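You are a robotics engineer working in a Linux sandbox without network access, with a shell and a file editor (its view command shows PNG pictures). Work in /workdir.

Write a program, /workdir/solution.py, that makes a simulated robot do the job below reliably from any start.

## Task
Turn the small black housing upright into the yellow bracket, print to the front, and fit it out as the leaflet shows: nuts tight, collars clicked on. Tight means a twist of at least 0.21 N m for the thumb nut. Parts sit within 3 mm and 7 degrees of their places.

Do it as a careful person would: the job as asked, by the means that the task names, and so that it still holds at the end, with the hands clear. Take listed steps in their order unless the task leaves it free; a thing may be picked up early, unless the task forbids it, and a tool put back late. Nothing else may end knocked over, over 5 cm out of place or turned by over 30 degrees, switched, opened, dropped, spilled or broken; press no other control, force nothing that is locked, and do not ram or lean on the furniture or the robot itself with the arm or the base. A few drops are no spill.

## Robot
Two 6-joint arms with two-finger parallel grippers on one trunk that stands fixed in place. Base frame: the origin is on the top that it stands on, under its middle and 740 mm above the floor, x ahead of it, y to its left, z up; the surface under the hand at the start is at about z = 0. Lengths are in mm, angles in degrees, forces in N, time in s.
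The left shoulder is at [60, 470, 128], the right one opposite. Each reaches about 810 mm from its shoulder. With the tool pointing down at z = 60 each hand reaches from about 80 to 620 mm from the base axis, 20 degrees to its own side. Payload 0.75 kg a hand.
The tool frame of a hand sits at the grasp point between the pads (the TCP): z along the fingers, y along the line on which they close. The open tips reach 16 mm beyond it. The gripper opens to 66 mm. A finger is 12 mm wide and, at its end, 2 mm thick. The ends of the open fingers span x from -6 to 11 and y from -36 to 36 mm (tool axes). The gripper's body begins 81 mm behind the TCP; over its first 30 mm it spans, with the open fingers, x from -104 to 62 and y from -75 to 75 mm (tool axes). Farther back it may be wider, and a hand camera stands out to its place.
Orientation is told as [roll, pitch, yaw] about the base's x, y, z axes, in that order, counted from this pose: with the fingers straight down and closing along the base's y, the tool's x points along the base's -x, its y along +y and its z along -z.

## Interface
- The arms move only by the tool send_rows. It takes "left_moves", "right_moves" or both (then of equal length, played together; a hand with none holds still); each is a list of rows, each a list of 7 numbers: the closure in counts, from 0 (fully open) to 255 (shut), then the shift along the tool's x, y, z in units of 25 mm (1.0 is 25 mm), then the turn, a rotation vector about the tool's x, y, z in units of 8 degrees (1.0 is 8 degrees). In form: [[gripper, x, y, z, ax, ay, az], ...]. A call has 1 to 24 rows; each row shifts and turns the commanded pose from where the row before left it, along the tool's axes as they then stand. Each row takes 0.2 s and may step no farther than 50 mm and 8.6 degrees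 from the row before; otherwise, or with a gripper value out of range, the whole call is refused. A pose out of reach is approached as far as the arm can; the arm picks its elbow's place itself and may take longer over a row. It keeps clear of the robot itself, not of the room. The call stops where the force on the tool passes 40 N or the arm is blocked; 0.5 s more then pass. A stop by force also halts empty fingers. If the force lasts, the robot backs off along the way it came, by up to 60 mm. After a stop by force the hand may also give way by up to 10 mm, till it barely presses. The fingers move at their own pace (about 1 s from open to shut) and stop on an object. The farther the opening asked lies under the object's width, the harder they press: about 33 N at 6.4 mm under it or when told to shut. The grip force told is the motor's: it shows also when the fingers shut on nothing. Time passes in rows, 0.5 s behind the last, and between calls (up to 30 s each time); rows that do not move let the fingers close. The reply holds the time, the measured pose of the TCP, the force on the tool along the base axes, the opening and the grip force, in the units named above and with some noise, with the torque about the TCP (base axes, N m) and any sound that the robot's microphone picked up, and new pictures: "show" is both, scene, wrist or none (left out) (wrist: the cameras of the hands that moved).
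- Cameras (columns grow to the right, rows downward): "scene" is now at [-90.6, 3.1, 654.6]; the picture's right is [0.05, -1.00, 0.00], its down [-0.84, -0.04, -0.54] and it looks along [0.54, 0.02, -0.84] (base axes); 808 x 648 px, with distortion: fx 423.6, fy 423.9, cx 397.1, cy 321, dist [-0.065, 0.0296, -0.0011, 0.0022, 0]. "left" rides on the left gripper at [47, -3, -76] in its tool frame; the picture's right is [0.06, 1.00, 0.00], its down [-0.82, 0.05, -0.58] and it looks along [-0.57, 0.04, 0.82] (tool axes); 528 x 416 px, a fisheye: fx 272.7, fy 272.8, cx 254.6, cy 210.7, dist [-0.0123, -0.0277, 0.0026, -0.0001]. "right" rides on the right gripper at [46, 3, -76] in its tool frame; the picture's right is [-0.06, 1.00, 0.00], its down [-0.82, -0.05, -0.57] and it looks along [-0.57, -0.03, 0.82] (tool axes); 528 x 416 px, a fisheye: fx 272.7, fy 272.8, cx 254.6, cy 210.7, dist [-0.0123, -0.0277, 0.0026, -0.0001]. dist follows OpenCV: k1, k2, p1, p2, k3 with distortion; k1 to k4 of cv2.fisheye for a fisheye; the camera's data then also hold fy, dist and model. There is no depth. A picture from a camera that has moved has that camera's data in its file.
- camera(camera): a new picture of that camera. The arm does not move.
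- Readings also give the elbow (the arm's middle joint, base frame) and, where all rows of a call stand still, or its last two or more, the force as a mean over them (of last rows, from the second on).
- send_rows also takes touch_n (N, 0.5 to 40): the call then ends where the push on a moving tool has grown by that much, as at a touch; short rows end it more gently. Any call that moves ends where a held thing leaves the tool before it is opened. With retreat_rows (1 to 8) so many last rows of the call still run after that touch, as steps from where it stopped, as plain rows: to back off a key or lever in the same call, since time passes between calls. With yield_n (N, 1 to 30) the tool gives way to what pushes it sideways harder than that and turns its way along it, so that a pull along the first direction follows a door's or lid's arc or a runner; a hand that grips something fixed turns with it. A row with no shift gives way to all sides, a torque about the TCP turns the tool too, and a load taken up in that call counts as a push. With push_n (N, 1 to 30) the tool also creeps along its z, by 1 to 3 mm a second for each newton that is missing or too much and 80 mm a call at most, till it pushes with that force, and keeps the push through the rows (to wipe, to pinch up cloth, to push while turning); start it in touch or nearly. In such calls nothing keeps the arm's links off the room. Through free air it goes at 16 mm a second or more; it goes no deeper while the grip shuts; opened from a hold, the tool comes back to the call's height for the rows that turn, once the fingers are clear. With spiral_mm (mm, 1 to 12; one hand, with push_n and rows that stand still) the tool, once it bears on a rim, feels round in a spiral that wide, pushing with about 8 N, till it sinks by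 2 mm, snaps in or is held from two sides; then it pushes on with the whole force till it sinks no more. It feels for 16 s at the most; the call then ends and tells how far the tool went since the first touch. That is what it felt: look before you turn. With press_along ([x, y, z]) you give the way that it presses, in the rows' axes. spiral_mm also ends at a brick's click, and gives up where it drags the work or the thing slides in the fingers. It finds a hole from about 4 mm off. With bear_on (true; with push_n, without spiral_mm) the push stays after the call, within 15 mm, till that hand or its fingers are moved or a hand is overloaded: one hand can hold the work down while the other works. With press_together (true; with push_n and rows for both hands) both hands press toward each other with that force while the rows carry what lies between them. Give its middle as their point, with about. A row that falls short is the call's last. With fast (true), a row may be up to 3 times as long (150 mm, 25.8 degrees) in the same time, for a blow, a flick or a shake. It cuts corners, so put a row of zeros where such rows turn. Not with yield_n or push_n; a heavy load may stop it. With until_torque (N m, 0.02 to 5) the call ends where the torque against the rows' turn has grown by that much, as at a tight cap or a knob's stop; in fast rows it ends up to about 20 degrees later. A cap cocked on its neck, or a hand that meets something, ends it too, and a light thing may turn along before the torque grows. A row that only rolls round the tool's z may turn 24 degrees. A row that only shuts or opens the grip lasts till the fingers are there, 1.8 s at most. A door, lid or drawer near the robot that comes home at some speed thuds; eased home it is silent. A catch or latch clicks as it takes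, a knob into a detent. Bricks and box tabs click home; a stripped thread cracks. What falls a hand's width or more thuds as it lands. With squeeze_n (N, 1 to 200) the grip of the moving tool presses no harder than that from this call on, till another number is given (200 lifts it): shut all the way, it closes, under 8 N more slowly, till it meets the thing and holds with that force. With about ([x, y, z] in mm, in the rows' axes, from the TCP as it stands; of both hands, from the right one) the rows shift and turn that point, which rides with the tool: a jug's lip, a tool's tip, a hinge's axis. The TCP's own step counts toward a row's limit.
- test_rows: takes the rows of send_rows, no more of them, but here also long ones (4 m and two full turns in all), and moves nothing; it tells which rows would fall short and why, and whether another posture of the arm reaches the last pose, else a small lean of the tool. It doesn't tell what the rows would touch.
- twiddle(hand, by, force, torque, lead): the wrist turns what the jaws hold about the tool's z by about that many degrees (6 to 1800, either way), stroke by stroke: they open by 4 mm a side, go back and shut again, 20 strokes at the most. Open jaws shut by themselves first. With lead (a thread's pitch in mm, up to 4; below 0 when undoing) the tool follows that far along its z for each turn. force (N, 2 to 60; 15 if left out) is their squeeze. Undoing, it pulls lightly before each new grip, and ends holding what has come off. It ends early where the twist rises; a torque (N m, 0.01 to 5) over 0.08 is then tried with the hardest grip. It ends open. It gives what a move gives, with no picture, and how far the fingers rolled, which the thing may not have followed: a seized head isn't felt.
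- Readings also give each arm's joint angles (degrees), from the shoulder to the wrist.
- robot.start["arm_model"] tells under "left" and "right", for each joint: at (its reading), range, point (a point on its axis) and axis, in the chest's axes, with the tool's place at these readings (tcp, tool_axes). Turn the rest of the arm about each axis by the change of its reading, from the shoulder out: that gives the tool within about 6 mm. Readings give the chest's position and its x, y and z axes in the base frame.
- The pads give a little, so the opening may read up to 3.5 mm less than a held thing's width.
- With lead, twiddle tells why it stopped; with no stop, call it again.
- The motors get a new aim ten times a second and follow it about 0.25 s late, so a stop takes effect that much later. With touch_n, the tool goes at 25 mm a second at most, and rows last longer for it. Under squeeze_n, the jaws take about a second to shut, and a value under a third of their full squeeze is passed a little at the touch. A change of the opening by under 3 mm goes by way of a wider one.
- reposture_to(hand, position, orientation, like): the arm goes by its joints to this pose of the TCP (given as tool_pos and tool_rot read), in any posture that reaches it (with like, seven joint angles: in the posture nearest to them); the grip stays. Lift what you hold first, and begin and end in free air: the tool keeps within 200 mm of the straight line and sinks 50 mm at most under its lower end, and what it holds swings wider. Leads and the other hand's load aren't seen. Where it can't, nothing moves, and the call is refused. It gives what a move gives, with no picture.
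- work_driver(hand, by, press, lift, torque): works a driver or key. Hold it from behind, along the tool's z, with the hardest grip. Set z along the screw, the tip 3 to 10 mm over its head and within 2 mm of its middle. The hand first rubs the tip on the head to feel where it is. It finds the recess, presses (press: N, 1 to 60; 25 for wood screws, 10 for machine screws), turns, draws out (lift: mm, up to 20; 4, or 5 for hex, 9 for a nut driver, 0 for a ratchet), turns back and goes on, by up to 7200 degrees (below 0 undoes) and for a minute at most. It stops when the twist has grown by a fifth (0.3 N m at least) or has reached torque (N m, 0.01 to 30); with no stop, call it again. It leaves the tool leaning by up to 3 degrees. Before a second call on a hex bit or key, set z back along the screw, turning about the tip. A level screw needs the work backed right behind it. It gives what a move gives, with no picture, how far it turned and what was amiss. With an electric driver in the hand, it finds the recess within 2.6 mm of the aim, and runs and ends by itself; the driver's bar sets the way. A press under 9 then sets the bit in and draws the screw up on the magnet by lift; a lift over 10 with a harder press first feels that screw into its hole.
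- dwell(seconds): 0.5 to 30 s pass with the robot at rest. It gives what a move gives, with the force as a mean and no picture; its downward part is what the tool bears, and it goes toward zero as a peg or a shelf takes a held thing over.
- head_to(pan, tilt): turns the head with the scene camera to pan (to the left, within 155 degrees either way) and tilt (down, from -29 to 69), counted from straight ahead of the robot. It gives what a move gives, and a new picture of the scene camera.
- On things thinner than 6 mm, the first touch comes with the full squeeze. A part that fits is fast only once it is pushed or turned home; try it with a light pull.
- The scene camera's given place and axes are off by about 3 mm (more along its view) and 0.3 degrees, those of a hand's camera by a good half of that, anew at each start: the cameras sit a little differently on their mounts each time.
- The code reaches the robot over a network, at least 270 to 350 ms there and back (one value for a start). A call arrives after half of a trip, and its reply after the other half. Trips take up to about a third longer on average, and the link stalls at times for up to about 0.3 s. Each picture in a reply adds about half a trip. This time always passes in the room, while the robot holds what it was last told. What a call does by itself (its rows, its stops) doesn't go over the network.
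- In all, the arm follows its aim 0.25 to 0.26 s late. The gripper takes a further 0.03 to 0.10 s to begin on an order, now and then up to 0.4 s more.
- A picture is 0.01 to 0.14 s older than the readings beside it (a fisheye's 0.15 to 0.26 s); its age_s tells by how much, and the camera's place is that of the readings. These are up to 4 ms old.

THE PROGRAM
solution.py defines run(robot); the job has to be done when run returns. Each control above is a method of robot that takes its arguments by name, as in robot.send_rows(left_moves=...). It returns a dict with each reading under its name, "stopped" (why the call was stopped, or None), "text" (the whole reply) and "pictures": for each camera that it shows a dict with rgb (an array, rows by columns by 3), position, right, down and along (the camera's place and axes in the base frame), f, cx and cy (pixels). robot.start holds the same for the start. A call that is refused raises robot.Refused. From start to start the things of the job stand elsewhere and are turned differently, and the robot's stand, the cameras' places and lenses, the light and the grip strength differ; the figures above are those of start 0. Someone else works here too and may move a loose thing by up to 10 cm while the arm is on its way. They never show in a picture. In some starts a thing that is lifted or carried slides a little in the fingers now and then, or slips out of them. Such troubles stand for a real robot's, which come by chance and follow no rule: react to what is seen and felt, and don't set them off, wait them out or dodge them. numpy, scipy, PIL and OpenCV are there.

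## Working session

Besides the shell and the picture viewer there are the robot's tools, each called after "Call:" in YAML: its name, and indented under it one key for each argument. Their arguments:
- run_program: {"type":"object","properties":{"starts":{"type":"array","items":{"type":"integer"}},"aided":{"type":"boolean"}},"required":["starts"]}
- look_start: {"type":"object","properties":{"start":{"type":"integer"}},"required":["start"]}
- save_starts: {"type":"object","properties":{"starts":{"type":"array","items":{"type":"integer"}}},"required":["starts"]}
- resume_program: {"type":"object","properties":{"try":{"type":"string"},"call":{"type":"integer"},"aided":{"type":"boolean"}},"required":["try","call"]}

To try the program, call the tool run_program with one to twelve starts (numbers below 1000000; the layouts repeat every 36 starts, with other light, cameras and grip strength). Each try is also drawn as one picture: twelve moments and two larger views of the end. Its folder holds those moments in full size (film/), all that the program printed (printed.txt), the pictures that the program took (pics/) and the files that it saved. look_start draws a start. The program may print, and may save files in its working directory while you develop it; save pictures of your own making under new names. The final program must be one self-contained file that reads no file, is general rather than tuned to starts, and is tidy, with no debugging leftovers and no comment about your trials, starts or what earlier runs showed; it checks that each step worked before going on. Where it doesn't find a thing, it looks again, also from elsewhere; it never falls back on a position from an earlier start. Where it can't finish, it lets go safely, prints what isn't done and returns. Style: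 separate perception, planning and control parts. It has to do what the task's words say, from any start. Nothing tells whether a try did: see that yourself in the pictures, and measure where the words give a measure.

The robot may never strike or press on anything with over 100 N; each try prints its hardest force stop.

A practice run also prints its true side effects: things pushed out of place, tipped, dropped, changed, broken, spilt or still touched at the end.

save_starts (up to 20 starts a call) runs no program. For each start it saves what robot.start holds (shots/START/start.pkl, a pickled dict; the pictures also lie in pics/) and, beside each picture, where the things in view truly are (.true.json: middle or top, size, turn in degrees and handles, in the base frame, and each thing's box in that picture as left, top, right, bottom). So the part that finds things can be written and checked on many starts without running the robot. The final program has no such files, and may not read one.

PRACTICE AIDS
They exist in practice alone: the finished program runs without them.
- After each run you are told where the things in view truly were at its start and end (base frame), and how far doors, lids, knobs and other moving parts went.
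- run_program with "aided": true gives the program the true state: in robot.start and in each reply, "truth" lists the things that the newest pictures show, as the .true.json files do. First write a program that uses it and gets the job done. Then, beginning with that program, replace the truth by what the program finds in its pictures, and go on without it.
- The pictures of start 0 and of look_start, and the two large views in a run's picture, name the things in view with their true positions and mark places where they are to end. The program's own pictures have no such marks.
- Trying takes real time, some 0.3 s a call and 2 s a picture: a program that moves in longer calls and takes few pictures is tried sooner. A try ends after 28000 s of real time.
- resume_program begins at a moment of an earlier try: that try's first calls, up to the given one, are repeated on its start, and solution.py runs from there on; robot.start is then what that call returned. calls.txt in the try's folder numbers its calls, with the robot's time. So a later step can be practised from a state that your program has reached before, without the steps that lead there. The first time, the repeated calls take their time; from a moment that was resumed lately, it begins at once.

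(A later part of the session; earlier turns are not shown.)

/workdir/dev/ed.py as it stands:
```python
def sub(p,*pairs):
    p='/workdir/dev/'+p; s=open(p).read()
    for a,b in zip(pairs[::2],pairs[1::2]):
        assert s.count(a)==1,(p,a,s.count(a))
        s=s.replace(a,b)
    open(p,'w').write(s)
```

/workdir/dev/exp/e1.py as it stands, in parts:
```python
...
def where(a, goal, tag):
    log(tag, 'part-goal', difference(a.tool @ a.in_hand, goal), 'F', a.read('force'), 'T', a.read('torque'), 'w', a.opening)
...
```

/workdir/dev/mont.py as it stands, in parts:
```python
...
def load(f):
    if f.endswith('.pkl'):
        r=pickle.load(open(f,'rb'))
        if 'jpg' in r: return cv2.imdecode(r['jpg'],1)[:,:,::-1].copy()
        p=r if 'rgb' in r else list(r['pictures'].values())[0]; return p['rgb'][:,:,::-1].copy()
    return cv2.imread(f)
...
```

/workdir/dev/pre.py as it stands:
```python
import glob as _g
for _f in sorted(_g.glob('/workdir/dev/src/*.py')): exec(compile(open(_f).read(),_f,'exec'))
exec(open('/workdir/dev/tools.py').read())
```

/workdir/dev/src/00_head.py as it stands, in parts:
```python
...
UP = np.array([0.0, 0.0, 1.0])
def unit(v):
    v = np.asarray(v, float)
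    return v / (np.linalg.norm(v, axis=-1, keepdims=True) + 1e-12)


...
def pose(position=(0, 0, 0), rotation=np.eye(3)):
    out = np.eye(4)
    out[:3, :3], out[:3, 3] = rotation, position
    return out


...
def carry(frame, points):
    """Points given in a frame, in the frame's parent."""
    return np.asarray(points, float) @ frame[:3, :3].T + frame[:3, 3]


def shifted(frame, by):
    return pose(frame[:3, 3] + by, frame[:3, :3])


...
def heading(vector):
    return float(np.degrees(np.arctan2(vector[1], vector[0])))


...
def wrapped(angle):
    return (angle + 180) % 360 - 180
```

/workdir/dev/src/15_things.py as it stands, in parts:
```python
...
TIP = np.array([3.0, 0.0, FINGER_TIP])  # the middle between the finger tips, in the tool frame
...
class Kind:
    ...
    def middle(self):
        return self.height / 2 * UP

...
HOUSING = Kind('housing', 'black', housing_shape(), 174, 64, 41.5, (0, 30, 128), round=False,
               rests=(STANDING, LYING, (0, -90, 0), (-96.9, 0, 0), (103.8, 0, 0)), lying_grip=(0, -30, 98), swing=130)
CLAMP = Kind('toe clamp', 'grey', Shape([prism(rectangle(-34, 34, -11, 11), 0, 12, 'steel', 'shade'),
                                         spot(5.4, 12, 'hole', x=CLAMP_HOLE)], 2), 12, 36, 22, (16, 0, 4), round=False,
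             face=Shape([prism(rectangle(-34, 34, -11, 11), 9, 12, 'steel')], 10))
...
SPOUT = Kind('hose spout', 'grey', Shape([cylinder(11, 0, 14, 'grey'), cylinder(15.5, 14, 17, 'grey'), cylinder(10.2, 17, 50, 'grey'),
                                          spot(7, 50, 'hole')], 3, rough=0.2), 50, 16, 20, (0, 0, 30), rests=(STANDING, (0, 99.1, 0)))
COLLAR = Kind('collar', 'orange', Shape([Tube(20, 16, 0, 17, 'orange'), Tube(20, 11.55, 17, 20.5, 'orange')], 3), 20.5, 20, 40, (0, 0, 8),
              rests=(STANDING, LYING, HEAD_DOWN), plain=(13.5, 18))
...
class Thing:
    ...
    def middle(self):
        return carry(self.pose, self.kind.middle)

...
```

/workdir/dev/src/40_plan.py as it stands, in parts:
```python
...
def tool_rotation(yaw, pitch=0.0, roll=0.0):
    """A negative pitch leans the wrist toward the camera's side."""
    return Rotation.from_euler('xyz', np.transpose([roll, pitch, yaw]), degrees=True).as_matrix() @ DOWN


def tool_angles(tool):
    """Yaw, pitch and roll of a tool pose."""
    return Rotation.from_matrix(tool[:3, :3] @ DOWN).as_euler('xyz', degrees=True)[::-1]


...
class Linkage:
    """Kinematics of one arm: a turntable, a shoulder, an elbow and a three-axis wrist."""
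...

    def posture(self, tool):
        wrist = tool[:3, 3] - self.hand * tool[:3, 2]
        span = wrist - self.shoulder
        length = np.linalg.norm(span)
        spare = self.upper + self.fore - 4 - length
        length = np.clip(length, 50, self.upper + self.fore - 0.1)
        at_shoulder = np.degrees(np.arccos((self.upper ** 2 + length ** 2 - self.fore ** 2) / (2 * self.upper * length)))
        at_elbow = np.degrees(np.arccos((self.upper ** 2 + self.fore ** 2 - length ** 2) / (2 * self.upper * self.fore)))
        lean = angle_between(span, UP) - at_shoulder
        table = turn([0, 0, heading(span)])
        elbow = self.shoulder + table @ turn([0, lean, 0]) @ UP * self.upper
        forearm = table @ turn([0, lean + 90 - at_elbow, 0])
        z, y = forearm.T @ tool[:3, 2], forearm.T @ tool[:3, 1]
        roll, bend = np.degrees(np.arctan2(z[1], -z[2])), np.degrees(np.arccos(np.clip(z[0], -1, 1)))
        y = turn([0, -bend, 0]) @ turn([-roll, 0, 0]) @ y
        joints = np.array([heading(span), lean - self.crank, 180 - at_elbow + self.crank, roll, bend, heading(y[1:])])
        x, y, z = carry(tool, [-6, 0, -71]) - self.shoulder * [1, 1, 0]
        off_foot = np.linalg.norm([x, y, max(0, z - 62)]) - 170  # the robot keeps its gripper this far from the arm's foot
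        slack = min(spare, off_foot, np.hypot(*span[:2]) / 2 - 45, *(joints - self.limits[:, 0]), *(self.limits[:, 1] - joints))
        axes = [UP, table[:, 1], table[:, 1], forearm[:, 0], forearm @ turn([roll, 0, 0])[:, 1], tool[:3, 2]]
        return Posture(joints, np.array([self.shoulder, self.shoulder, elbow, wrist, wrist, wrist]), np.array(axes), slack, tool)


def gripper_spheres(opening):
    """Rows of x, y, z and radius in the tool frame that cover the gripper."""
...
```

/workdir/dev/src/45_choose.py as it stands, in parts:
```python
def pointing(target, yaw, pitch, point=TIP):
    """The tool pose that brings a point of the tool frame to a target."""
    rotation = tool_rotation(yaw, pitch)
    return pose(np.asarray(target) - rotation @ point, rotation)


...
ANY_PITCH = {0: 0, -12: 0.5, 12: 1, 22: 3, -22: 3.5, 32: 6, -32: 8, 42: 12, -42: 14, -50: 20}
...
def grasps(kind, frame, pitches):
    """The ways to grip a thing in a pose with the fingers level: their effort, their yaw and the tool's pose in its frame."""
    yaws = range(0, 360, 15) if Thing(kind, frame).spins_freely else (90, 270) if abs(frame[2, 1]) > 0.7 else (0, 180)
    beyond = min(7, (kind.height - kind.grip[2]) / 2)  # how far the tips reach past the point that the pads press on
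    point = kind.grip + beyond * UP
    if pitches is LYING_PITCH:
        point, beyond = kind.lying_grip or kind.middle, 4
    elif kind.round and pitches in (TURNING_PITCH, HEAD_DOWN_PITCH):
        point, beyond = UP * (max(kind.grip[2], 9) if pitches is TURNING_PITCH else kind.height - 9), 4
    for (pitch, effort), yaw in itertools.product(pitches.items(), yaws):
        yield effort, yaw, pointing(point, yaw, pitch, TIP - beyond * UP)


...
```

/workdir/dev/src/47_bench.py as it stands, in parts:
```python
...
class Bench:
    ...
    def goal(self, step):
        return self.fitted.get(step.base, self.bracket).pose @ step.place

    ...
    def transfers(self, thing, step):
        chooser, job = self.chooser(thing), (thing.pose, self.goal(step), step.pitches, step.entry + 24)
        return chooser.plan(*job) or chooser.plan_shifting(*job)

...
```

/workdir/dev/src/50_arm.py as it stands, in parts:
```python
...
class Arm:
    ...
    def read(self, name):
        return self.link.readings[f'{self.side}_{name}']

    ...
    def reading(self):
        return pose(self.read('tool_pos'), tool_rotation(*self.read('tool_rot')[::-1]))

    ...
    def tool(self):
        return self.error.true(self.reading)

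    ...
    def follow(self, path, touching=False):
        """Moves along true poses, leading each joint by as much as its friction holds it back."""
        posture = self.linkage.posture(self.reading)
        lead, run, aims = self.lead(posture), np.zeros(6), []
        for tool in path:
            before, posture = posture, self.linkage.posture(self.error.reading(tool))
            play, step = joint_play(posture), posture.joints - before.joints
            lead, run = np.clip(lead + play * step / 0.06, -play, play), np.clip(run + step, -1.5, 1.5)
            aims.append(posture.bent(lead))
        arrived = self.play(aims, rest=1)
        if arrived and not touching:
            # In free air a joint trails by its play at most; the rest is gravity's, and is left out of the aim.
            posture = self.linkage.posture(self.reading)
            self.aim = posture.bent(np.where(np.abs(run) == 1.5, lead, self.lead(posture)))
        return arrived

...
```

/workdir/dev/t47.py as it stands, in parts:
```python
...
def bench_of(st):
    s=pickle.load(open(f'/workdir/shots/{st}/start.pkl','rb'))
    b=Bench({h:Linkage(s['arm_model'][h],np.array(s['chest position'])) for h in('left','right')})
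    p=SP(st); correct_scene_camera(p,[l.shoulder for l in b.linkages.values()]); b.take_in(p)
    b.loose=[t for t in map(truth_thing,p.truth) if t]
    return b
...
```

```bash
cd /workdir/dev; cat > t67.py <<'EOF'
exec(open('pre.py').read())
from scipy.optimize import least_squares
B0=np.array(pickle.load(open('/tmp/B.pkl','rb'))); B=B0.copy(); B[:,:2,3]-=[60,-470]
S=pickle.load(open('/workdir/shots/16/start.pkl','rb')); L=Linkage(S['arm_model']['right'],np.array(S['chest position']))
np.set_printoptions(precision=1,suppress=True,linewidth=200)
G=gripper_spheres(35); C=np.einsum('nij,kj->nki',B[:,:3,:3],G[:,:3])+B[:,None,:3,3]
def dist(p):
    rad,lo,hi,R=p
    a,b=np.hypot(C[...,0],C[...,1])-rad,np.maximum(C[...,2]-hi,lo-C[...,2])
    return np.hypot(np.maximum(a,0),np.maximum(b,0))+np.minimum(np.maximum(a,b),0)-R-G[:,3]
for p in ([60,0,80,40],[10,50,60,100],[80,30,90,20]):
    r=least_squares(lambda p:dist(p).min(1),p,loss='soft_l1',f_scale=2); d=dist(r.x); res=d.min(1)
    print(r.x,np.percentile(res,[0,2,10,50,90,98,100]))
import collections
for k,n in collections.Counter(d.argmin(1)).most_common(16): print(G[k],n,np.percentile(res[d.argmin(1)==k],[0,10,50,90,100]))
for i in np.argsort(res)[np.r_[0:8,-12:0]]:
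    tip=carry(B[i],TIP); a=tool_angles(B[i]); print(round(res[i]),G[d[i].argmin()],'r',round(np.hypot(*tip[:2])),'z',round(tip[2]),'yaw',round(wrapped(a[0]-heading(tip))),a[1:].round(),L.posture(B0[i]).joints.round())
EOF
python3 t67.py
```

```text
[-48519.6  59627.8 -59504.   76904.3] [-26.  -14.8  -8.5   0.    9.2  17.7  31. ]
[-51341.4  63088.3 -62964.6  81369.5] [-26.  -14.8  -8.5   0.    9.2  17.7  31. ]
[-49444.3  60761.9 -60638.2  78367.6] [-26.  -14.8  -8.5   0.    9.2  17.7  31. ]
[ 47.    0.  -76.   17.7] 82 [-26.  -15.2  -8.3  -1.6  31. ]
[ 8.  18.5 15.   0.1] 60 [-4.5 -3.6  3.7  7.8  9.9]
[ 20.  -47.5 -45.    2.4] 24 [-7.8 -2.3  0.2  7.8 11.7]
[ 14.   20.5 -15.    1.2] 24 [-13.1  -6.8   0.9   9.   11.8]
[  8.  -19.5  15.    0.1] 21 [-7.5 -4.6  4.  19.2 29.1]
[11.  19.5  0.   0.6] 20 [-6.4 -5.5 -3.1 -0.2  0.6]
[ 20.   23.5 -45.    2.4] 20 [-6.3 -5.7 -0.4  7.8 10.6]
[ 8.  19.5 15.   0.1] 19 [-6.1 -5.2  4.6 17.2 24.6]
[-2.  18.5 15.   0.1] 18 [-0.6  0.6  2.9  5.6  9.9]
[ 17.   21.5 -30.    1.8] 16 [-8.6 -6.1 -2.3  4.3 11.5]
[-2.  19.5 15.   0.1] 14 [-10.4  -8.4   9.6  17.   24.5]
[ 20.   47.5 -45.    2.4] 13 [-7.7 -3.   1.8 10.7 18.6]
[  8.  -18.5  15.    0.1] 13 [-5.  -3.   1.2  9.8 10.7]
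[ -2.  -19.5  15.    0.1] 11 [-3.3 -2.3  5.1 12.1 15.3]
[ 17.   40.5 -30.    1.8] 10 [-6.5 -3.5 -0.9  8.6  9.2]
[11.  26.5  0.   0.6] 9 [-4.3 -2.1  2.5  6.9  9.2]
-26 [ 47.    0.  -76.   17.7] r 140 z 8 yaw 0 [-12.   0.] [ 34. -39. 166.  -0.  41.   0.]
-24 [ 47.    0.  -76.   17.7] r 160 z 30 yaw 0 [-28.   0.] [ 38. -54. 170.   0.  37.  -0.]
-22 [ 47.    0.  -76.   17.7] r 138 z 4 yaw 0 [-7.  0.] [ 37. -34. 164.  -0.  43.  -0.]
-18 [ 47.    0.  -76.   17.7] r 140 z 8 yaw 0 [ -7. -16.] [ 51. -27. 161. -24.  50.  44.]
-17 [ 47.    0.  -76.   17.7] r 140 z 4 yaw 0 [-5.  0.] [-10. -31. 162.  -0.  44.   0.]
-16 [ 47.    0.  -76.   17.7] r 140 z 30 yaw 0 [-16.   0.] [ 12. -49. 165.   0.  48.  -0.]
-16 [ 47.    0.  -76.   17.7] r 148 z 30 yaw 0 [-19.   0.] [ 61. -49. 166.  -0.  44.   0.]
-15 [-92. -11. -93.  16.] r 168 z 80 yaw -148 [41.  0.] [-70. -47. 164.  44.  71.  71.]
16 [ 8.  19.5 15.   0.1] r 148 z 80 yaw 80 [-25.   0.] [ -43.  -32.  149.   24.   75. -123.]
18 [  8.  -19.5  15.    0.1] r 147 z 80 yaw -60 [3. 0.] [-17. -35. 147.   3.  70.  55.]
18 [-2.  19.5 15.   0.1] r 88 z 130 yaw 83 [17.  0.] [130. -48. 145. -13.  94. -49.]
19 [ 20.   47.5 -45.    2.4] r 167 z 80 yaw 57 [ 11. -35.] [ 76. -36. 157. -39.  70.   6.]
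19 [ -8.  -26.5   0.    0.6] r 97 z 130 yaw -94 [58.  0.] [  7. -17. 146.  25. 104.  22.]
19 [  8.  -19.5  15.    0.1] r 150 z 80 yaw -64 [4. 0.] [ 37. -34. 147.   3.  70.  57.]
21 [  8.  -19.5  15.    0.1] r 95 z 130 yaw -84 [-26.  -0.] [ 65. -45. 146. -20.  96. 132.]
23 [ 8.  19.5 15.   0.1] r 104 z 130 yaw 46 [  7. -33.] [134. -50. 151. -27.  98.  22.]
24 [-2.  19.5 15.   0.1] r 96 z 130 yaw 137 [18.  0.] [ 67. -61. 149. -18.  92. -90.]
25 [ 8.  19.5 15.   0.1] r 90 z 130 yaw 0 [-19. -24.] [135. -53. 150. -25. 101.  75.]
29 [  8.  -19.5  15.    0.1] r 97 z 130 yaw -19 [-24.   0.] [ 98. -71. 152. -24.  94.  76.]
31 [ 47.    0.  -76.   17.7] r 106 z 130 yaw 0 [-27. -27.] [155. -50. 152. -30. 100.  84.]
```

```bash
cd /workdir/dev; cat > t66.py <<'EOF'
exec(open('pre.py').read())
from scipy.optimize import least_squares
B=np.array(pickle.load(open('/tmp/B.pkl','rb'))); B[:,:2,3]-=[60,-470]
np.set_printoptions(precision=1,suppress=True,linewidth=200)
tip=B[:,:3,3]+B[:,:3,2]*16+3*B[:,:3,0]; an=np.degrees(np.arctan2(tip[:,1],tip[:,0])); ang=np.array([tool_angles(b) for b in B])
W=np.where((abs(ang[:,2])<10)&(tip[:,2]<90),1,.3)*np.where(abs(wrapped(ang[:,0]-an))<45,1,.6)*np.where(ang[:,1]>5,1,.5)
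def parts(p,n):
    rad,hi=p[:2]; out=[]
    for i in range(n):
        x,y,z,R=p[2+4*i:6+4*i]; d=[]
        for s in (1,-1):
            c=B[:,:3,3]+B[:,:3,0]*x+B[:,:3,1]*y*s+B[:,:3,2]*z
            d.append(np.hypot(np.hypot(c[:,0],c[:,1])-rad,c[:,2]-hi)-R)
        out.append(np.minimum(*d))
    return np.array(out)
def parts0(p,n): return parts(np.r_[0,p],n)
rng=np.random.default_rng(0)
for n in (2,3,4):
    best=None
    for k in range(30):
        p=np.r_[rng.uniform(50,70),*[[rng.uniform(-60,60),rng.uniform(0,50),16 if i==0 else rng.uniform(-120,0),rng.uniform(80,150)] for i in range(n)]]
        if n>2 and k%2: p[:-4]=last
        r=least_squares(lambda p:W*parts0(p,n).min(0),p,loss='soft_l1',f_scale=2,max_nfev=60)
        if best is None or r.cost<best.cost: best=r
    last=best.x
    res=parts0(best.x,n); print(n,best.x,'res',np.percentile(res.min(0),[0,2,10,50,90,98,100]),'key',np.percentile(res.min(0)[W>.9],[0,10,50,90,100]),'mid',np.percentile(res.min(0)[(W>.29)&(tip[:,2]<90)&(abs(ang[:,2])<10)],[0,10,50,90,100]),np.bincount(res.argmin(0)))
EOF
python3 t66.py
```

```text
2 [ 51.5  -4.2  33.7 -85.1 156.6  20.7  34.7  16.5 104.8] res [-29.2 -22.9 -14.2  -0.9   7.3  19.2  29.5] key [-22.6  -6.9   0.7   4.9  13.5] mid [-29.2  -8.1   0.4   7.2  29.5] [190 296]
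3 [  53.9   32.2   20.9   30.    85.5   -7.5   12.6 -138.3  177.2    2.9   40.9  -34.1  133. ] res [-26.7 -23.5 -11.8  -0.2   7.9  13.9  25.1] key [-19.4  -4.8   0.5   5.   14.5] mid [-26.7  -7.8   0.1   7.3  25.1] [199  79 208]
4 [  54.1   33.8   15.5   32.9   81.6   -6.3   33.9  -74.1  151.1   17.6   -0.5 -178.3  177.1   12.1   40.2  -11.4  118.3] res [-29.8 -23.9 -12.3  -0.4   6.4  13.3  22. ] key [-17.7  -4.3   0.7   5.3  13.4] mid [-29.8  -6.7   0.1   5.5  18. ] [158 125  33 170]
```

```bash
cd /workdir/dev; cat > /tmp/e.py <<'EOF'
from ed import sub
sub('src/40_plan.py',
'''        x, y, z = carry(tool, [-6, 0, -71]) - self.shoulder * [1, 1, 0]
        off_foot = np.linalg.norm([x, y, max(0, z - 62)]) - 170  # the robot keeps its gripper this far from the arm's foot
        slack = min(spare, off_foot, np.hypot''',
'''        slack = min(spare, self.off_foot(tool) + 8, np.hypot''',
'''    def posture(self, tool):
''',
'''    def off_foot(self, tool):
        """How much nearer the robot would let the fingers and the gripper's body come to the arm's foot."""
        x, y, z = (carry(tool, [(4, 30, 6), (4, -30, 6), (-3, 31, -92), (-3, -31, -92)]) - self.shoulder * [1, 1, 0]).T
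        return np.min(np.hypot(np.maximum(0, np.hypot(x, y) - 42.5), z - 59) - [82, 82, 119, 119])

    def kept_off_foot(self, tool):
        return shifted(tool, max(0, 5 - self.off_foot(tool)) * unit((tool[:3, 3] - self.shoulder) * [1, 1, 0]))

    def posture(self, tool):
''')
sub('src/50_arm.py',
'''            before, posture = posture, self.linkage.posture(self.error.reading(tool))
''','''            before, posture = posture, self.linkage.posture(self.linkage.kept_off_foot(self.error.reading(tool)))
''')
sub('src/45_choose.py',
'''    for (pitch, effort), yaw in itertools.product(pitches.items(), yaws):
        yield effort, yaw, pointing(point, yaw, pitch, TIP - beyond * UP)
''',
'''    along = {0: 0, -20: 4, -38: 6} if kind is CLAMP and pitches is ANY_PITCH else {0: 0}
    for (pitch, effort), (shift, more), yaw in itertools.product(pitches.items(), along.items(), yaws):
        yield effort + more, yaw, pointing(np.add(point, [shift, 0, 0]), yaw, pitch, TIP - beyond * UP)
''')
EOF
PYTHONPATH=. python3 /tmp/e.py; cat > t68.py <<'EOF'
exec(open('t47.py').read().split("if __name__")[0])
B=np.array(pickle.load(open('/tmp/B.pkl','rb'))); b=bench_of(16); L=b.linkages['right']
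res=np.array([L.off_foot(g) for g in B]); tip=np.array([carry(g,TIP) for g in B])-[60,-470,0]; an=np.degrees(np.arctan2(tip[:,1],tip[:,0])); ang=np.array([tool_angles(g) for g in B])
key=(abs(ang[:,2])<10)&(tip[:,2]<90)&(abs(wrapped(ang[:,0]-an))<45)&(ang[:,1]>5)
print(np.percentile(res[key],[0,10,50,90,97,100]))
print('88 boundary',L.off_foot(pose([158,-379.3,98.5],tool_rotation(79.8,39.2,-.9))))
for st in (21,2,25,26,16,9,1,28,33,4,20,15):
    b=bench_of(st)
    for t in b.loose:
        if np.hypot(t.middle[0]-60,abs(t.middle[1])-470)<150 or t.kind is CLAMP and np.hypot(t.middle[0]-60,abs(t.middle[1])-470)<180:
            step=[s for s in b.steps if s.kind is t.kind][-1]; b.fitted={'housing':Thing(HOUSING,b.goal(b.steps[0]))}; t0=time.time()
            if t.kind is COLLAR: b.fitted['tall spout']=Thing(SPOUT,b.goal(b.steps[-3]))
            pl=b.transfers(t,step)
            print(st,t.kind.name,t.middle.round(),[(p.side,tool_angles(p.grasp).round(),carry(p.grasp,TIP).round(),round(p.effort)) for p in pl],pl and [round(b.linkages[pl[0].side].off_foot(shifted(t.pose@pl[0].grasp,h*UP))) for h in (0,20,42)],round(time.time()-t0))
EOF
python3 t68.py | sed -E 's/array\(//g; s/\)//g; s/  +/ /g'
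```

```text
[-13.37 -6.07 -1.08 3.54 5.55 11.59]
88 boundary -3.6155222821188318
21 thumb nut [ 52. -348. 8.] [('right', [-150., 22., 0.], [2., 1., 4.], 29] [10, 2, -1] 3
2 thumb nut [ 147. -377. 8.] [('right', [-135., 12., 0.], [1., 1., 4.], 11, ('left', [-75., -12., 0.], [ 0., -1., 4.], 7] [5, 8, 5] 3
25 slider [186. 444. 7.] [('left', [-60., 12., -0.], [-0., 1., 8.], 23] [8, 9, 6] 1
26 thumb nut [ 119. -352. 8.] [('right', [120., 12., 0.], [ 1., -1., 4.], 10, ('left', [-60., 12., -0.], [-1., 1., 4.], 7] [10, 14, 10] 4
16 toe clamp [ 136. -356. 6.] [('right', [180., 12., 0.], [-21., -0., 4.], 14, ('left', [ 0., 12., 0.], [15., 0., 4.], 15] [16, 21, 18] 1
9 thumb nut [ 73. -332. 8.] [('right', [-150., 12., 0.], [1., 1., 4.], 6, ('left', [-75., -12., 0.], [ 0., -1., 4.], 7] [14, 18, 15] 3
1 toe clamp [ 200. -433. 6.] [('right', [0., 0., 0.], [16., 0., 4.], 6, ('left', [ 0., 12., 0.], [15., 0., 4.], 18] [15, 24, 34] 2
1 thumb nut [ 54. -326. 8.] [('right', [135., 12., 0.], [ 1., -1., 4.], 7, ('left', [-75., -12., 0.], [ 0., -1., 4.], 7] [20, 24, 21] 5
28 slider [141. 351. 7.] [('left', [90., 12., 0.], [-0., -1., 8.], 19] [20, 22, 19] 1
33 toe clamp [ 58. -325. 6.] [('right', [180., 12., 0.], [-3., -0., 4.], 14, ('left', [ 0., 12., 0.], [15., 0., 4.], 16] [12, 17, 14] 1
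4 collar [ 121. -335. 10.] [('right', [-165., 12., 0.], [1., 0., 8.], 9] [25, 26, 24] 1
20 toe clamp [ 167. -333. 6.] [('right', [0., 0., 0.], [16., 0., 4.], 8, ('left', [ 0., 12., 0.], [15., 0., 4.], 12] [21, 30, 42] 2
15 toe clamp [ 209. -383. 6.] [('right', [180., 12., 0.], [17., -0., 4.], 11, ('left', [ 0., 12., 0.], [15., 0., 4.], 15] [11, 20, 16] 2
```

```bash
cd /workdir/dev; wc -l src/*.py; cat src/60_job.py
```

```text
    84 src/00_head.py
   119 src/10_shapes.py
   170 src/15_things.py
   238 src/20_vision.py
    53 src/25_locate.py
   227 src/27_survey.py
    59 src/30_calib.py
   200 src/40_plan.py
   189 src/45_choose.py
   215 src/47_bench.py
   331 src/50_arm.py
   411 src/60_job.py
  2296 total
# ======================================================================================
# Control: the job
# ======================================================================================

class Job:
    def __init__(self, robot):
        self.link = Link(robot)
        self.arms = {side: Arm(self.link, side) for side in ('left', 'right')}
        self.bench = Bench({side: arm.linkage for side, arm in self.arms.items()})

    def tasks(self):
        """What has to be done, in order."""
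        yield 'find the bracket', self.find_bracket
        for side in self.arms:
            yield f'calibrate the {side} arm', partial(self.calibrate, side)
        yield 'take stock', self.take_stock
        for step in self.bench.steps:
            yield f'fit the {step.name}', partial(self.fit, step)
            if step.kind is NUT:
                yield f'tighten the {step.name}', partial(self.screw_down, step)

    def insist(self, name, task, tries=7):
        """Tries a task until it has worked, and withdraws after each try that has not. Tells whether it has."""
        for _ in range(tries):
            try:
                task()
                return True
            except Trouble as trouble:
                print(f'Could not {name}: {trouble}.')
                log('TROUBLE', name, trouble)
                if isinstance(trouble, Mishap):
                    self.bench.note_fall(trouble.kind, trouble.place)
                self.withdraw()
        return False

    # ---- moving about

    def go(self, arm, goal):
        """Takes a clear route to a tool pose."""
        load = (arm.held.kind.shape, arm.in_hand) if arm.held else None
        opening = max(arm.opening, FULL_OPENING * (1 - arm.closure / 255))
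        path = plan_route(Surroundings(arm.linkage, self.bench.bodies(), opening, load), arm.tool, goal)
        if path:
            arm.parked = False
            if arm.follow(path):
                return
        self.bench.failed.append((arm.side, goal))
        raise Trouble('the arm was stopped on its way' if path else 'there is no clear route')

    def park(self, *arms):
        for arm in arms or self.arms.values():
            if not arm.parked:
                self.go(arm, parking_pose(arm.linkage))
                arm.parked = True

    def use(self, side):
        """An arm, with the other one out of its way."""
        self.park(*(arm for arm in self.arms.values() if arm.side != side))
        return self.arms[side]

    def withdraw(self):
        """Leaves what a hand holds on the table, and parks the arms."""
        for arm in self.arms.values():
            with suppress(Trouble):
                if arm.held:
                    self.put_away(arm)
            for _ in range(3):
                with suppress(Trouble):
                    if not arm.parked:
                        arm.relax()
                        if arm.closure == closure_for(0):
                            arm.set_fingers(arm.opening + 10)
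                        arm.rise(45)
                        self.park(arm)

    # ---- looking

    def survey(self):
        """Takes in the table with the scene camera, and returns its top view."""
        self.park()
        picture = self.link.picture('scene')
        correct_scene_camera(picture, [arm.linkage.shoulder for arm in self.arms.values()])
        view = self.bench.take_in(picture)
        keep(picture, 'scene', B=self.bench.bracket and self.bench.bracket.pose, loose=[(t.kind.name, t.pose) for t in self.bench.loose])
        log('SURVEY', *[f'{t.kind.name[-6:]}{t.middle[:2].round()}' + ('' if t.pose[2, 2] > 0.9 else 'L') for t in self.bench.loose], self.bench.leaflet and self.bench.leaflet.pose[:2, 3])
        return view

    def find_bracket(self):
        self.bench.take_in(self.link.picture('scene'))
        self.park()
        self.bench.bracket, self.bench.loose = None, []  # the arms may have hidden them in part
        self.bench.find_wall(self.link.picture('scene'))
        self.survey()
        for pan in (35, -35, 0):
            if not self.bench.bracket:
                self.link.call('head_to', pan=pan, tilt=50)
                self.survey()
        if not self.bench.bracket:
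            raise Trouble('it is not to be seen')

    def observe(self, arm):
        """A picture from a hand at rest, whose pose is corrected by the bracket in it."""
        arm.relax()
        picture = arm.look()
        fit = arm.localise(picture, [self.bench.bracket.body], self.bench.clutter())
        log('localise', round(fit.score, 2), fit.count, fit.step)
        return picture

    def looks_at(self, target, count):
        """So many hands' pictures of a point, from different sides, each with its arm."""
        for side, view in itertools.islice(self.bench.views_of(target), 0, None, 3):
            with suppress(Trouble):
                arm = self.use(side)
                arm.closure = closure_for(FULL_OPENING)
                self.go(arm, view)
                count -= 1
                yield arm, self.observe(arm)
            if count == 0:
                return

    def search(self, kind, view):
        """Looks with the hands where a part was lost and where the scene camera cannot, until none of a kind is missing."""
        bench = self.bench
        places = bench.hiding_places(view)
        first = [bench.lost[kind] * [1, 1, 0] + 10 * UP] if kind in bench.lost else []
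        for _ in range(24):
            if not bench.lacks(kind) or not len(places):
                break
            place = first.pop() if first else bench.likeliest(places, kind)
            log('SEARCH', place, len(places))
            if look := next(self.looks_at(place, 1), None):
                arm, picture = look
                places = places[~bench.search_in(picture, arm.own_bodies(picture)).shows(places)]
                keep(picture, 'search', B=bench.bracket.pose, w=arm.opening, loose=[(t.kind.name, t.pose) for t in bench.loose])
            places = places[np.linalg.norm(places - place, axis=1) > (30 if look else 80)]
        if bench.lacks(kind):
            bench.disproved.clear()
            raise Trouble(f'a {kind.name} is not to be seen')

    def take_stock(self):
        """Looks for the parts that are hidden from the outset. What is not found is looked for again when it is needed."""
        for kind in filter(self.bench.lacks, PARTS):
            with suppress(Trouble):
                self.search(kind, self.survey())

    def calibrate(self, side):
        """Learns an arm's errors from a few views of the bracket."""
        arm, good = self.use(side), 0
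        for goal in calibration_views(Surroundings(arm.linkage, self.bench.bodies(), FULL_OPENING), self.bench.bracket):
            with suppress(Trouble):
                self.go(arm, goal)
                arm.relax()
                picture = arm.look()
                arm.calibrate_mount(picture)
                fit = arm.localise(picture, [self.bench.bracket.body], self.bench.clutter())
                log('calibrate', arm.side, arm.mount[:3, 3], round(fit.score, 2), fit.count, fit.step)
                keep(picture, 'cal', B=self.bench.bracket.pose)
                good += fit.score > 0.7
            if good == 4:
                return
        if good < 2:
            raise Trouble('its camera does not find the bracket')

    # ---- picking up and putting down

    def pick(self, arm, thing, grasp):
        """Takes a thing up, or returns False if it turns out to rest elsewhere."""
        kind, bench = thing.kind, self.bench
        arm.closure = closure_for(bench.opening_for(arm.side, thing, thing.pose @ grasp))
        self.go(arm, shifted(thing.pose @ grasp, 42 * UP))
        picture = self.observe(arm)
        seen = locate(picture, thing, bench.bodies(thing) + arm.own_bodies(picture), kind in bench.fallen)
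        keep(picture, 'measure', B=bench.bracket.pose, thing=(seen or thing).pose, kind=kind.name, w=arm.opening, prior=thing.pose)
        if not seen:
            bench.disprove(thing)
            bench.failed.append((arm.side, arm.tool))
            raise Trouble(f'the {kind.name} is not where it was')
        off, thing.pose = difference(seen.pose, thing.pose), seen.pose
        log('measure', kind.name, off)
        if np.linalg.norm(off) > 16:
            return False
        goal = thing.pose @ grasp
        if arm.come_down(goal):
            arm.set_fingers(0)
        log('closed', arm.opening, difference(goal, arm.tool))
        if abs(arm.opening - kind.width) > 7:
            bench.failed.append((arm.side, goal))
            raise Mishap(kind, goal, f'the fingers did not get hold of the {kind.name}')
        bench.loose.remove(thing)
        arm.take(thing, carry(grasp, TIP))
        arm.rise(pick_up_lift(kind, goal))
        if kind.swing:
            self.measure_load(arm, self.observe(arm))
            arm.as_gripped = arm.in_hand
        return True

    def measure_load(self, arm, picture):
        """Corrects the pose of the held thing in the hand."""
        others = [(finger_shape(arm.opening), picture.tool)] + self.bench.bodies()
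        in_hand, score = fit_held(picture, arm.held.kind, arm.as_gripped, others)
        log('load', round(score, 2), carry(in_hand, arm.held.kind.grip) - carry(arm.as_gripped, arm.held.kind.grip), turn_vector(in_hand[:3, :3] @ arm.as_gripped[:3, :3].T))
        if score > 0.35:
            arm.in_hand = in_hand
        keep(picture, 'load', B=self.bench.bracket.pose, thing=picture.tool @ arm.in_hand, kind=arm.held.kind.name, w=arm.opening, gripped=arm.as_gripped, fitted=[(t.kind.name, t.pose) for t in self.bench.placed])

    def hold_at(self, arm, frame):
        """Brings the held thing to a pose, also if it has slid in the fingers on the way. Returns a picture from there."""
        for _ in range(3):
            if too_flat(tool := frame @ inverse(arm.in_hand)):
                break
            self.go(arm, tool)
            picture, before = self.observe(arm), arm.in_hand
            self.measure_load(arm, picture)
            if np.linalg.norm(difference(arm.in_hand, before) * [1, 1, 1, 2, 2, 2]) < 8:
                return picture
            arm.as_gripped = arm.in_hand
        raise Trouble(f'the {arm.held.kind.name} does not stay put in the fingers')

    def set_down(self, arm, goal):
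        """Leaves the held thing on the table."""
        thing = arm.held
        self.hold_at(arm, shifted(goal, 26 * UP))
        arm.lower(goal @ inverse(arm.in_hand), (14, 6), carry(arm.in_hand, thing.kind.middle))
        arm.sink(20)
        log('down', difference(arm.tool @ arm.in_hand, goal), arm.read('force'))
        thing.pose = shifted(goal, difference(arm.tool @ arm.in_hand, goal)[:3] * [1, 1, 0])
        self.bench.put_back(thing)
        arm.let_go()

    def put_away(self, arm):
        """Frees a hand: onto a free spot if there is a way to one, else onto what is under it."""
        for tried in range(5):
            ways = self.bench.chooser(arm.held).ways_down(arm.side, arm.tool, arm.in_hand)
            for goal in itertools.islice(ways, tried, tried + 1):
                with suppress(Trouble):
                    self.set_down(arm, goal)
            if not arm.held:
                return
        arm.sink(300)
        arm.let_go()

    def make_room(self):
        """Moves the parts that the upright housing would put out of reach."""
        for _ in range(5):
            thing, transfer = self.bench.plan_clearing()
            if not thing:
                return
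            log('CLEAR', thing.kind.name, thing.middle, transfer.side, tool_angles(transfer.grasp), transfer.goal[:3, 3])
            arm = self.use(transfer.side)
            if self.pick(arm, thing, transfer.grasp):
                self.set_down(arm, transfer.goal)

    def bring(self, step):
        """Gets a part for a step into a hand, by way of the table if need be. Returns the arm and the part's goal."""
        for _ in range(6):
            thing, plan = self.bench.plan(step)
            if not plan:
                for thing in self.bench.parts(step.kind):
                    self.bench.disprove(thing)  # a closer look may show that it rests otherwise
                raise Trouble(f'no {step.kind.name} can be reached')
            log('PLAN', step.name, thing.pose[:3, 3], [(t.side, tool_angles(t.grasp), t.goal[:3, 3], round(t.effort)) for t in plan])
            arm = self.use(plan[0].side)
            if self.pick(arm, thing, plan[0].grasp):
                if len(plan) == 1:
                    return arm, plan[0].goal
                self.set_down(arm, plan[0].goal)
        raise Trouble(f'the {step.kind.name} does not get to its place')

    # ---- fitting

    def on_seat(self, arm, picture, step, goal):
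        """The goal, corrected by where a picture shows the tower or the spout that the part goes to."""
        if not step.base:
            return goal
        base = self.bench.fitted[step.base]
        fit = fit_seat(picture, base, step.place[:3, 3] + step.entry * UP, arm.own_bodies(picture) + self.bench.bodies(base))
        log('seat', round(fit.score, 2), fit.count, fit.step)
        return fit.motion @ goal if fit.score > 0.4 and fit.count > 18 else goal

    def align(self, arm, step, goal):
        """Holds the part just over its place, lined up by the camera. Returns the corrected goal."""
        picture = self.hold_at(arm, goal @ pose(step.aside + (step.entry + 24) * UP))
        near = self.on_seat(arm, picture, step, goal) @ pose(np.multiply(step.aside, 0.5))
        arm.lower(near @ inverse(arm.in_hand), (step.entry + 18, step.entry + 12), carry(arm.in_hand, step.point))
        picture = self.observe(arm)
        self.measure_load(arm, picture)
        goal = self.on_seat(arm, picture, step, goal)
        if Surroundings(arm.linkage, self.bench.bodies(), arm.opening).clearance(shifted(goal, step.within * UP) @ inverse(arm.in_hand)) < -2:
            raise Trouble(f'the {step.kind.name} has shifted too far in the fingers')
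        return goal

    def insert(self, arm, step, goal, offset):
        """Feels the held part into its place. Tells whether it is there."""
        clicks = self.link.clicks
        if not step.snug:
            arm.lower(goal @ inverse(arm.in_hand), (step.entry + 7, step.entry + 3), carry(arm.in_hand, step.point))
        elif arm.tip_in(shifted(goal, step.entry * UP), offset, min(5, step.entry / 2)):
            self.measure_load(arm, self.observe(arm))
            goal = shifted(goal, difference(arm.tool @ arm.in_hand, goal)[:3] * [1, 1, 0])
        else:
            return False
        if not arm.feel_in(goal @ inverse(arm.in_hand), carry(arm.in_hand, step.point), step.within, twist=1.2 * (not step.kind.round)):
            return False
        if step.kind is COLLAR:
            return arm.click_on(clicks + 1) or arm.click_on(clicks + 1)
        self.measure_load(arm, self.observe(arm))
        log('home', difference(arm.tool @ arm.in_hand, goal))
        return carry(arm.tool @ arm.in_hand, step.point)[2] - carry(goal, step.point)[2] < step.within + 1.5

    def seat(self, arm, step, goal):
        """Gets the held part into its place, and returns that as it was seen."""
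        for offset in (0, -2, 2, 0) if step.snug else (0, 0, 0):
            seen = self.align(arm, step, goal)
            if self.insert(arm, step, seen, offset):
                return seen
            log('NOT IN', step.name)
            arm.rise(max(5, seen[2, 3] + step.entry + 15 - (arm.tool @ arm.in_hand)[2, 3]))
        self.bench.failed.append((arm.side, arm.tool))
        raise Trouble('it does not go in')

    def confirm(self, step, arm, picture):
        """Books a step as done if a hand's picture shows its part in place."""
        bench, thing = self.bench, self.bench.presumed
        keep(picture, 'after', B=bench.bracket.pose, w=arm.opening, thing=thing.pose, kind=thing.kind.name, fitted=[(t.kind.name, t.pose) for t in bench.fitted.values()])
        if step.sinks:
            thing = shows_in_bore(picture, step.kind, thing.pose[:3, 3] + (step.sinks + step.entry) * UP) and thing
        else:
            thing = find_in_place(picture, thing, bench.bodies(thing) + arm.own_bodies(picture))
        log('confirm', step.name, bool(thing))
        if thing:
            bench.fitted[step.name], bench.presumed = thing, None
        return bool(thing)

    def fit(self, step):
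        """One try at a step of the leaflet."""
        bench, view = self.bench, self.survey()
        if bench.lacks(step.kind):
            if bench.presumed and any(self.confirm(step, *look) for look in self.looks_at(bench.presumed.middle, 3)):
                return
            self.search(step.kind, view)
        bench.presumed = None
        if step.kind is HOUSING:
            self.make_room()
        goal = bench.goal(step)
        try:
            arm, goal = self.bring(step)
            goal = self.seat(arm, step, goal)
            arm.let_go()
        except Mishap:
            bench.presumed = Thing(step.kind, shifted(goal, -step.sinks * UP))
            raise
        bench.presumed = Thing(step.kind, shifted(goal, -step.sinks * UP))
        if not self.confirm(step, arm, self.observe(arm)):
            raise Trouble('it is not seen in its place')

    def screw_down(self, step):
        """Runs a nut down its stud in strokes of the last joint, and tightens it."""
        bench, nut = self.bench, self.bench.fitted[step.name]
        grip = bench.goal(step)[:3, 3] * [1, 1, 0] + (PEDESTAL_TOP + CLAMP.height + 8) * UP
        side, start, stroke = bench.plan_turning(nut, grip)
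        log('strokes', side, stroke, start is not None and tool_angles(start))
        if not side:
            raise Trouble('there is no room to turn it')
        arm, middle, wide = self.use(side), start @ pose(rotation=turn(stroke / 2 * UP)), NUT.width + 10
        arm.closure = closure_for(wide + 2)
        self.go(arm, shifted(middle, 36 * UP))
        self.observe(arm)
        arm.come_down(middle, FINGER_TIP * UP)

        def rolled():
            return turn_vector(start[:3, :3].T @ arm.tool[:3, :3])[2]

        turned, twist = 0.0, 0.0
        try:
            for _ in range(int(4000 / stroke) + 6):
                arm.roll(wide, -rolled())
                miss = arm.miss(middle, FINGER_TIP * UP)
                if not -1.8 < miss[2] < 3.5 or np.hypot(*miss[:2]) > 3:
                    arm.lower(shifted(arm.tool, 0.7 * miss), [0])
                if np.linalg.norm(arm.miss(middle, FINGER_TIP * UP)) > 6:
                    raise Trouble('the fingers are not round it')
                free = arm.roll(0, stroke, pace=24 if turned < 1800 else 12, until_torque=0.18)
                turned += rolled()
                log('stroke', round(turned), round(rolled()), -arm.miss(middle, FINGER_TIP * UP), arm.opening, round(arm.twist, 2), arm.read('force'))
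                if abs(arm.opening - NUT.width) > 4:
                    raise Trouble('the fingers have lost it')
                if not free:
                    arm.roll(wide, -rolled())
                    arm.set_fingers(0)
                    twist = arm.tighten(min(stroke, 39))
                    if twist > TWIST_ENOUGH:
                        break
        finally:
            arm.roll(wide, stroke / 2 - rolled())
        arm.rise(35)
        log('TIGHT', twist, turned)
        if twist <= TWIST_ENOUGH:
            raise Trouble('it does not get tight')
        nut.pose = pose(grip - 8 * UP)
        looks = itertools.chain([(arm, self.observe(arm))], self.looks_at(nut.middle, 3))
        if not any(find_in_place(picture, nut, bench.bodies(nut) + arm.own_bodies(picture)) for arm, picture in looks):
            raise Trouble('it is not seen down on its clamp')


def run(robot):
    job = Job(robot)
    tasks = list(job.tasks())
    while tasks and job.insist(*tasks[0]):
        tasks.pop(0)
    job.withdraw()
    print('Not done: ' + ', '.join(name for name, _ in tasks) + '.' if tasks else 'The cable guide is assembled.')
```

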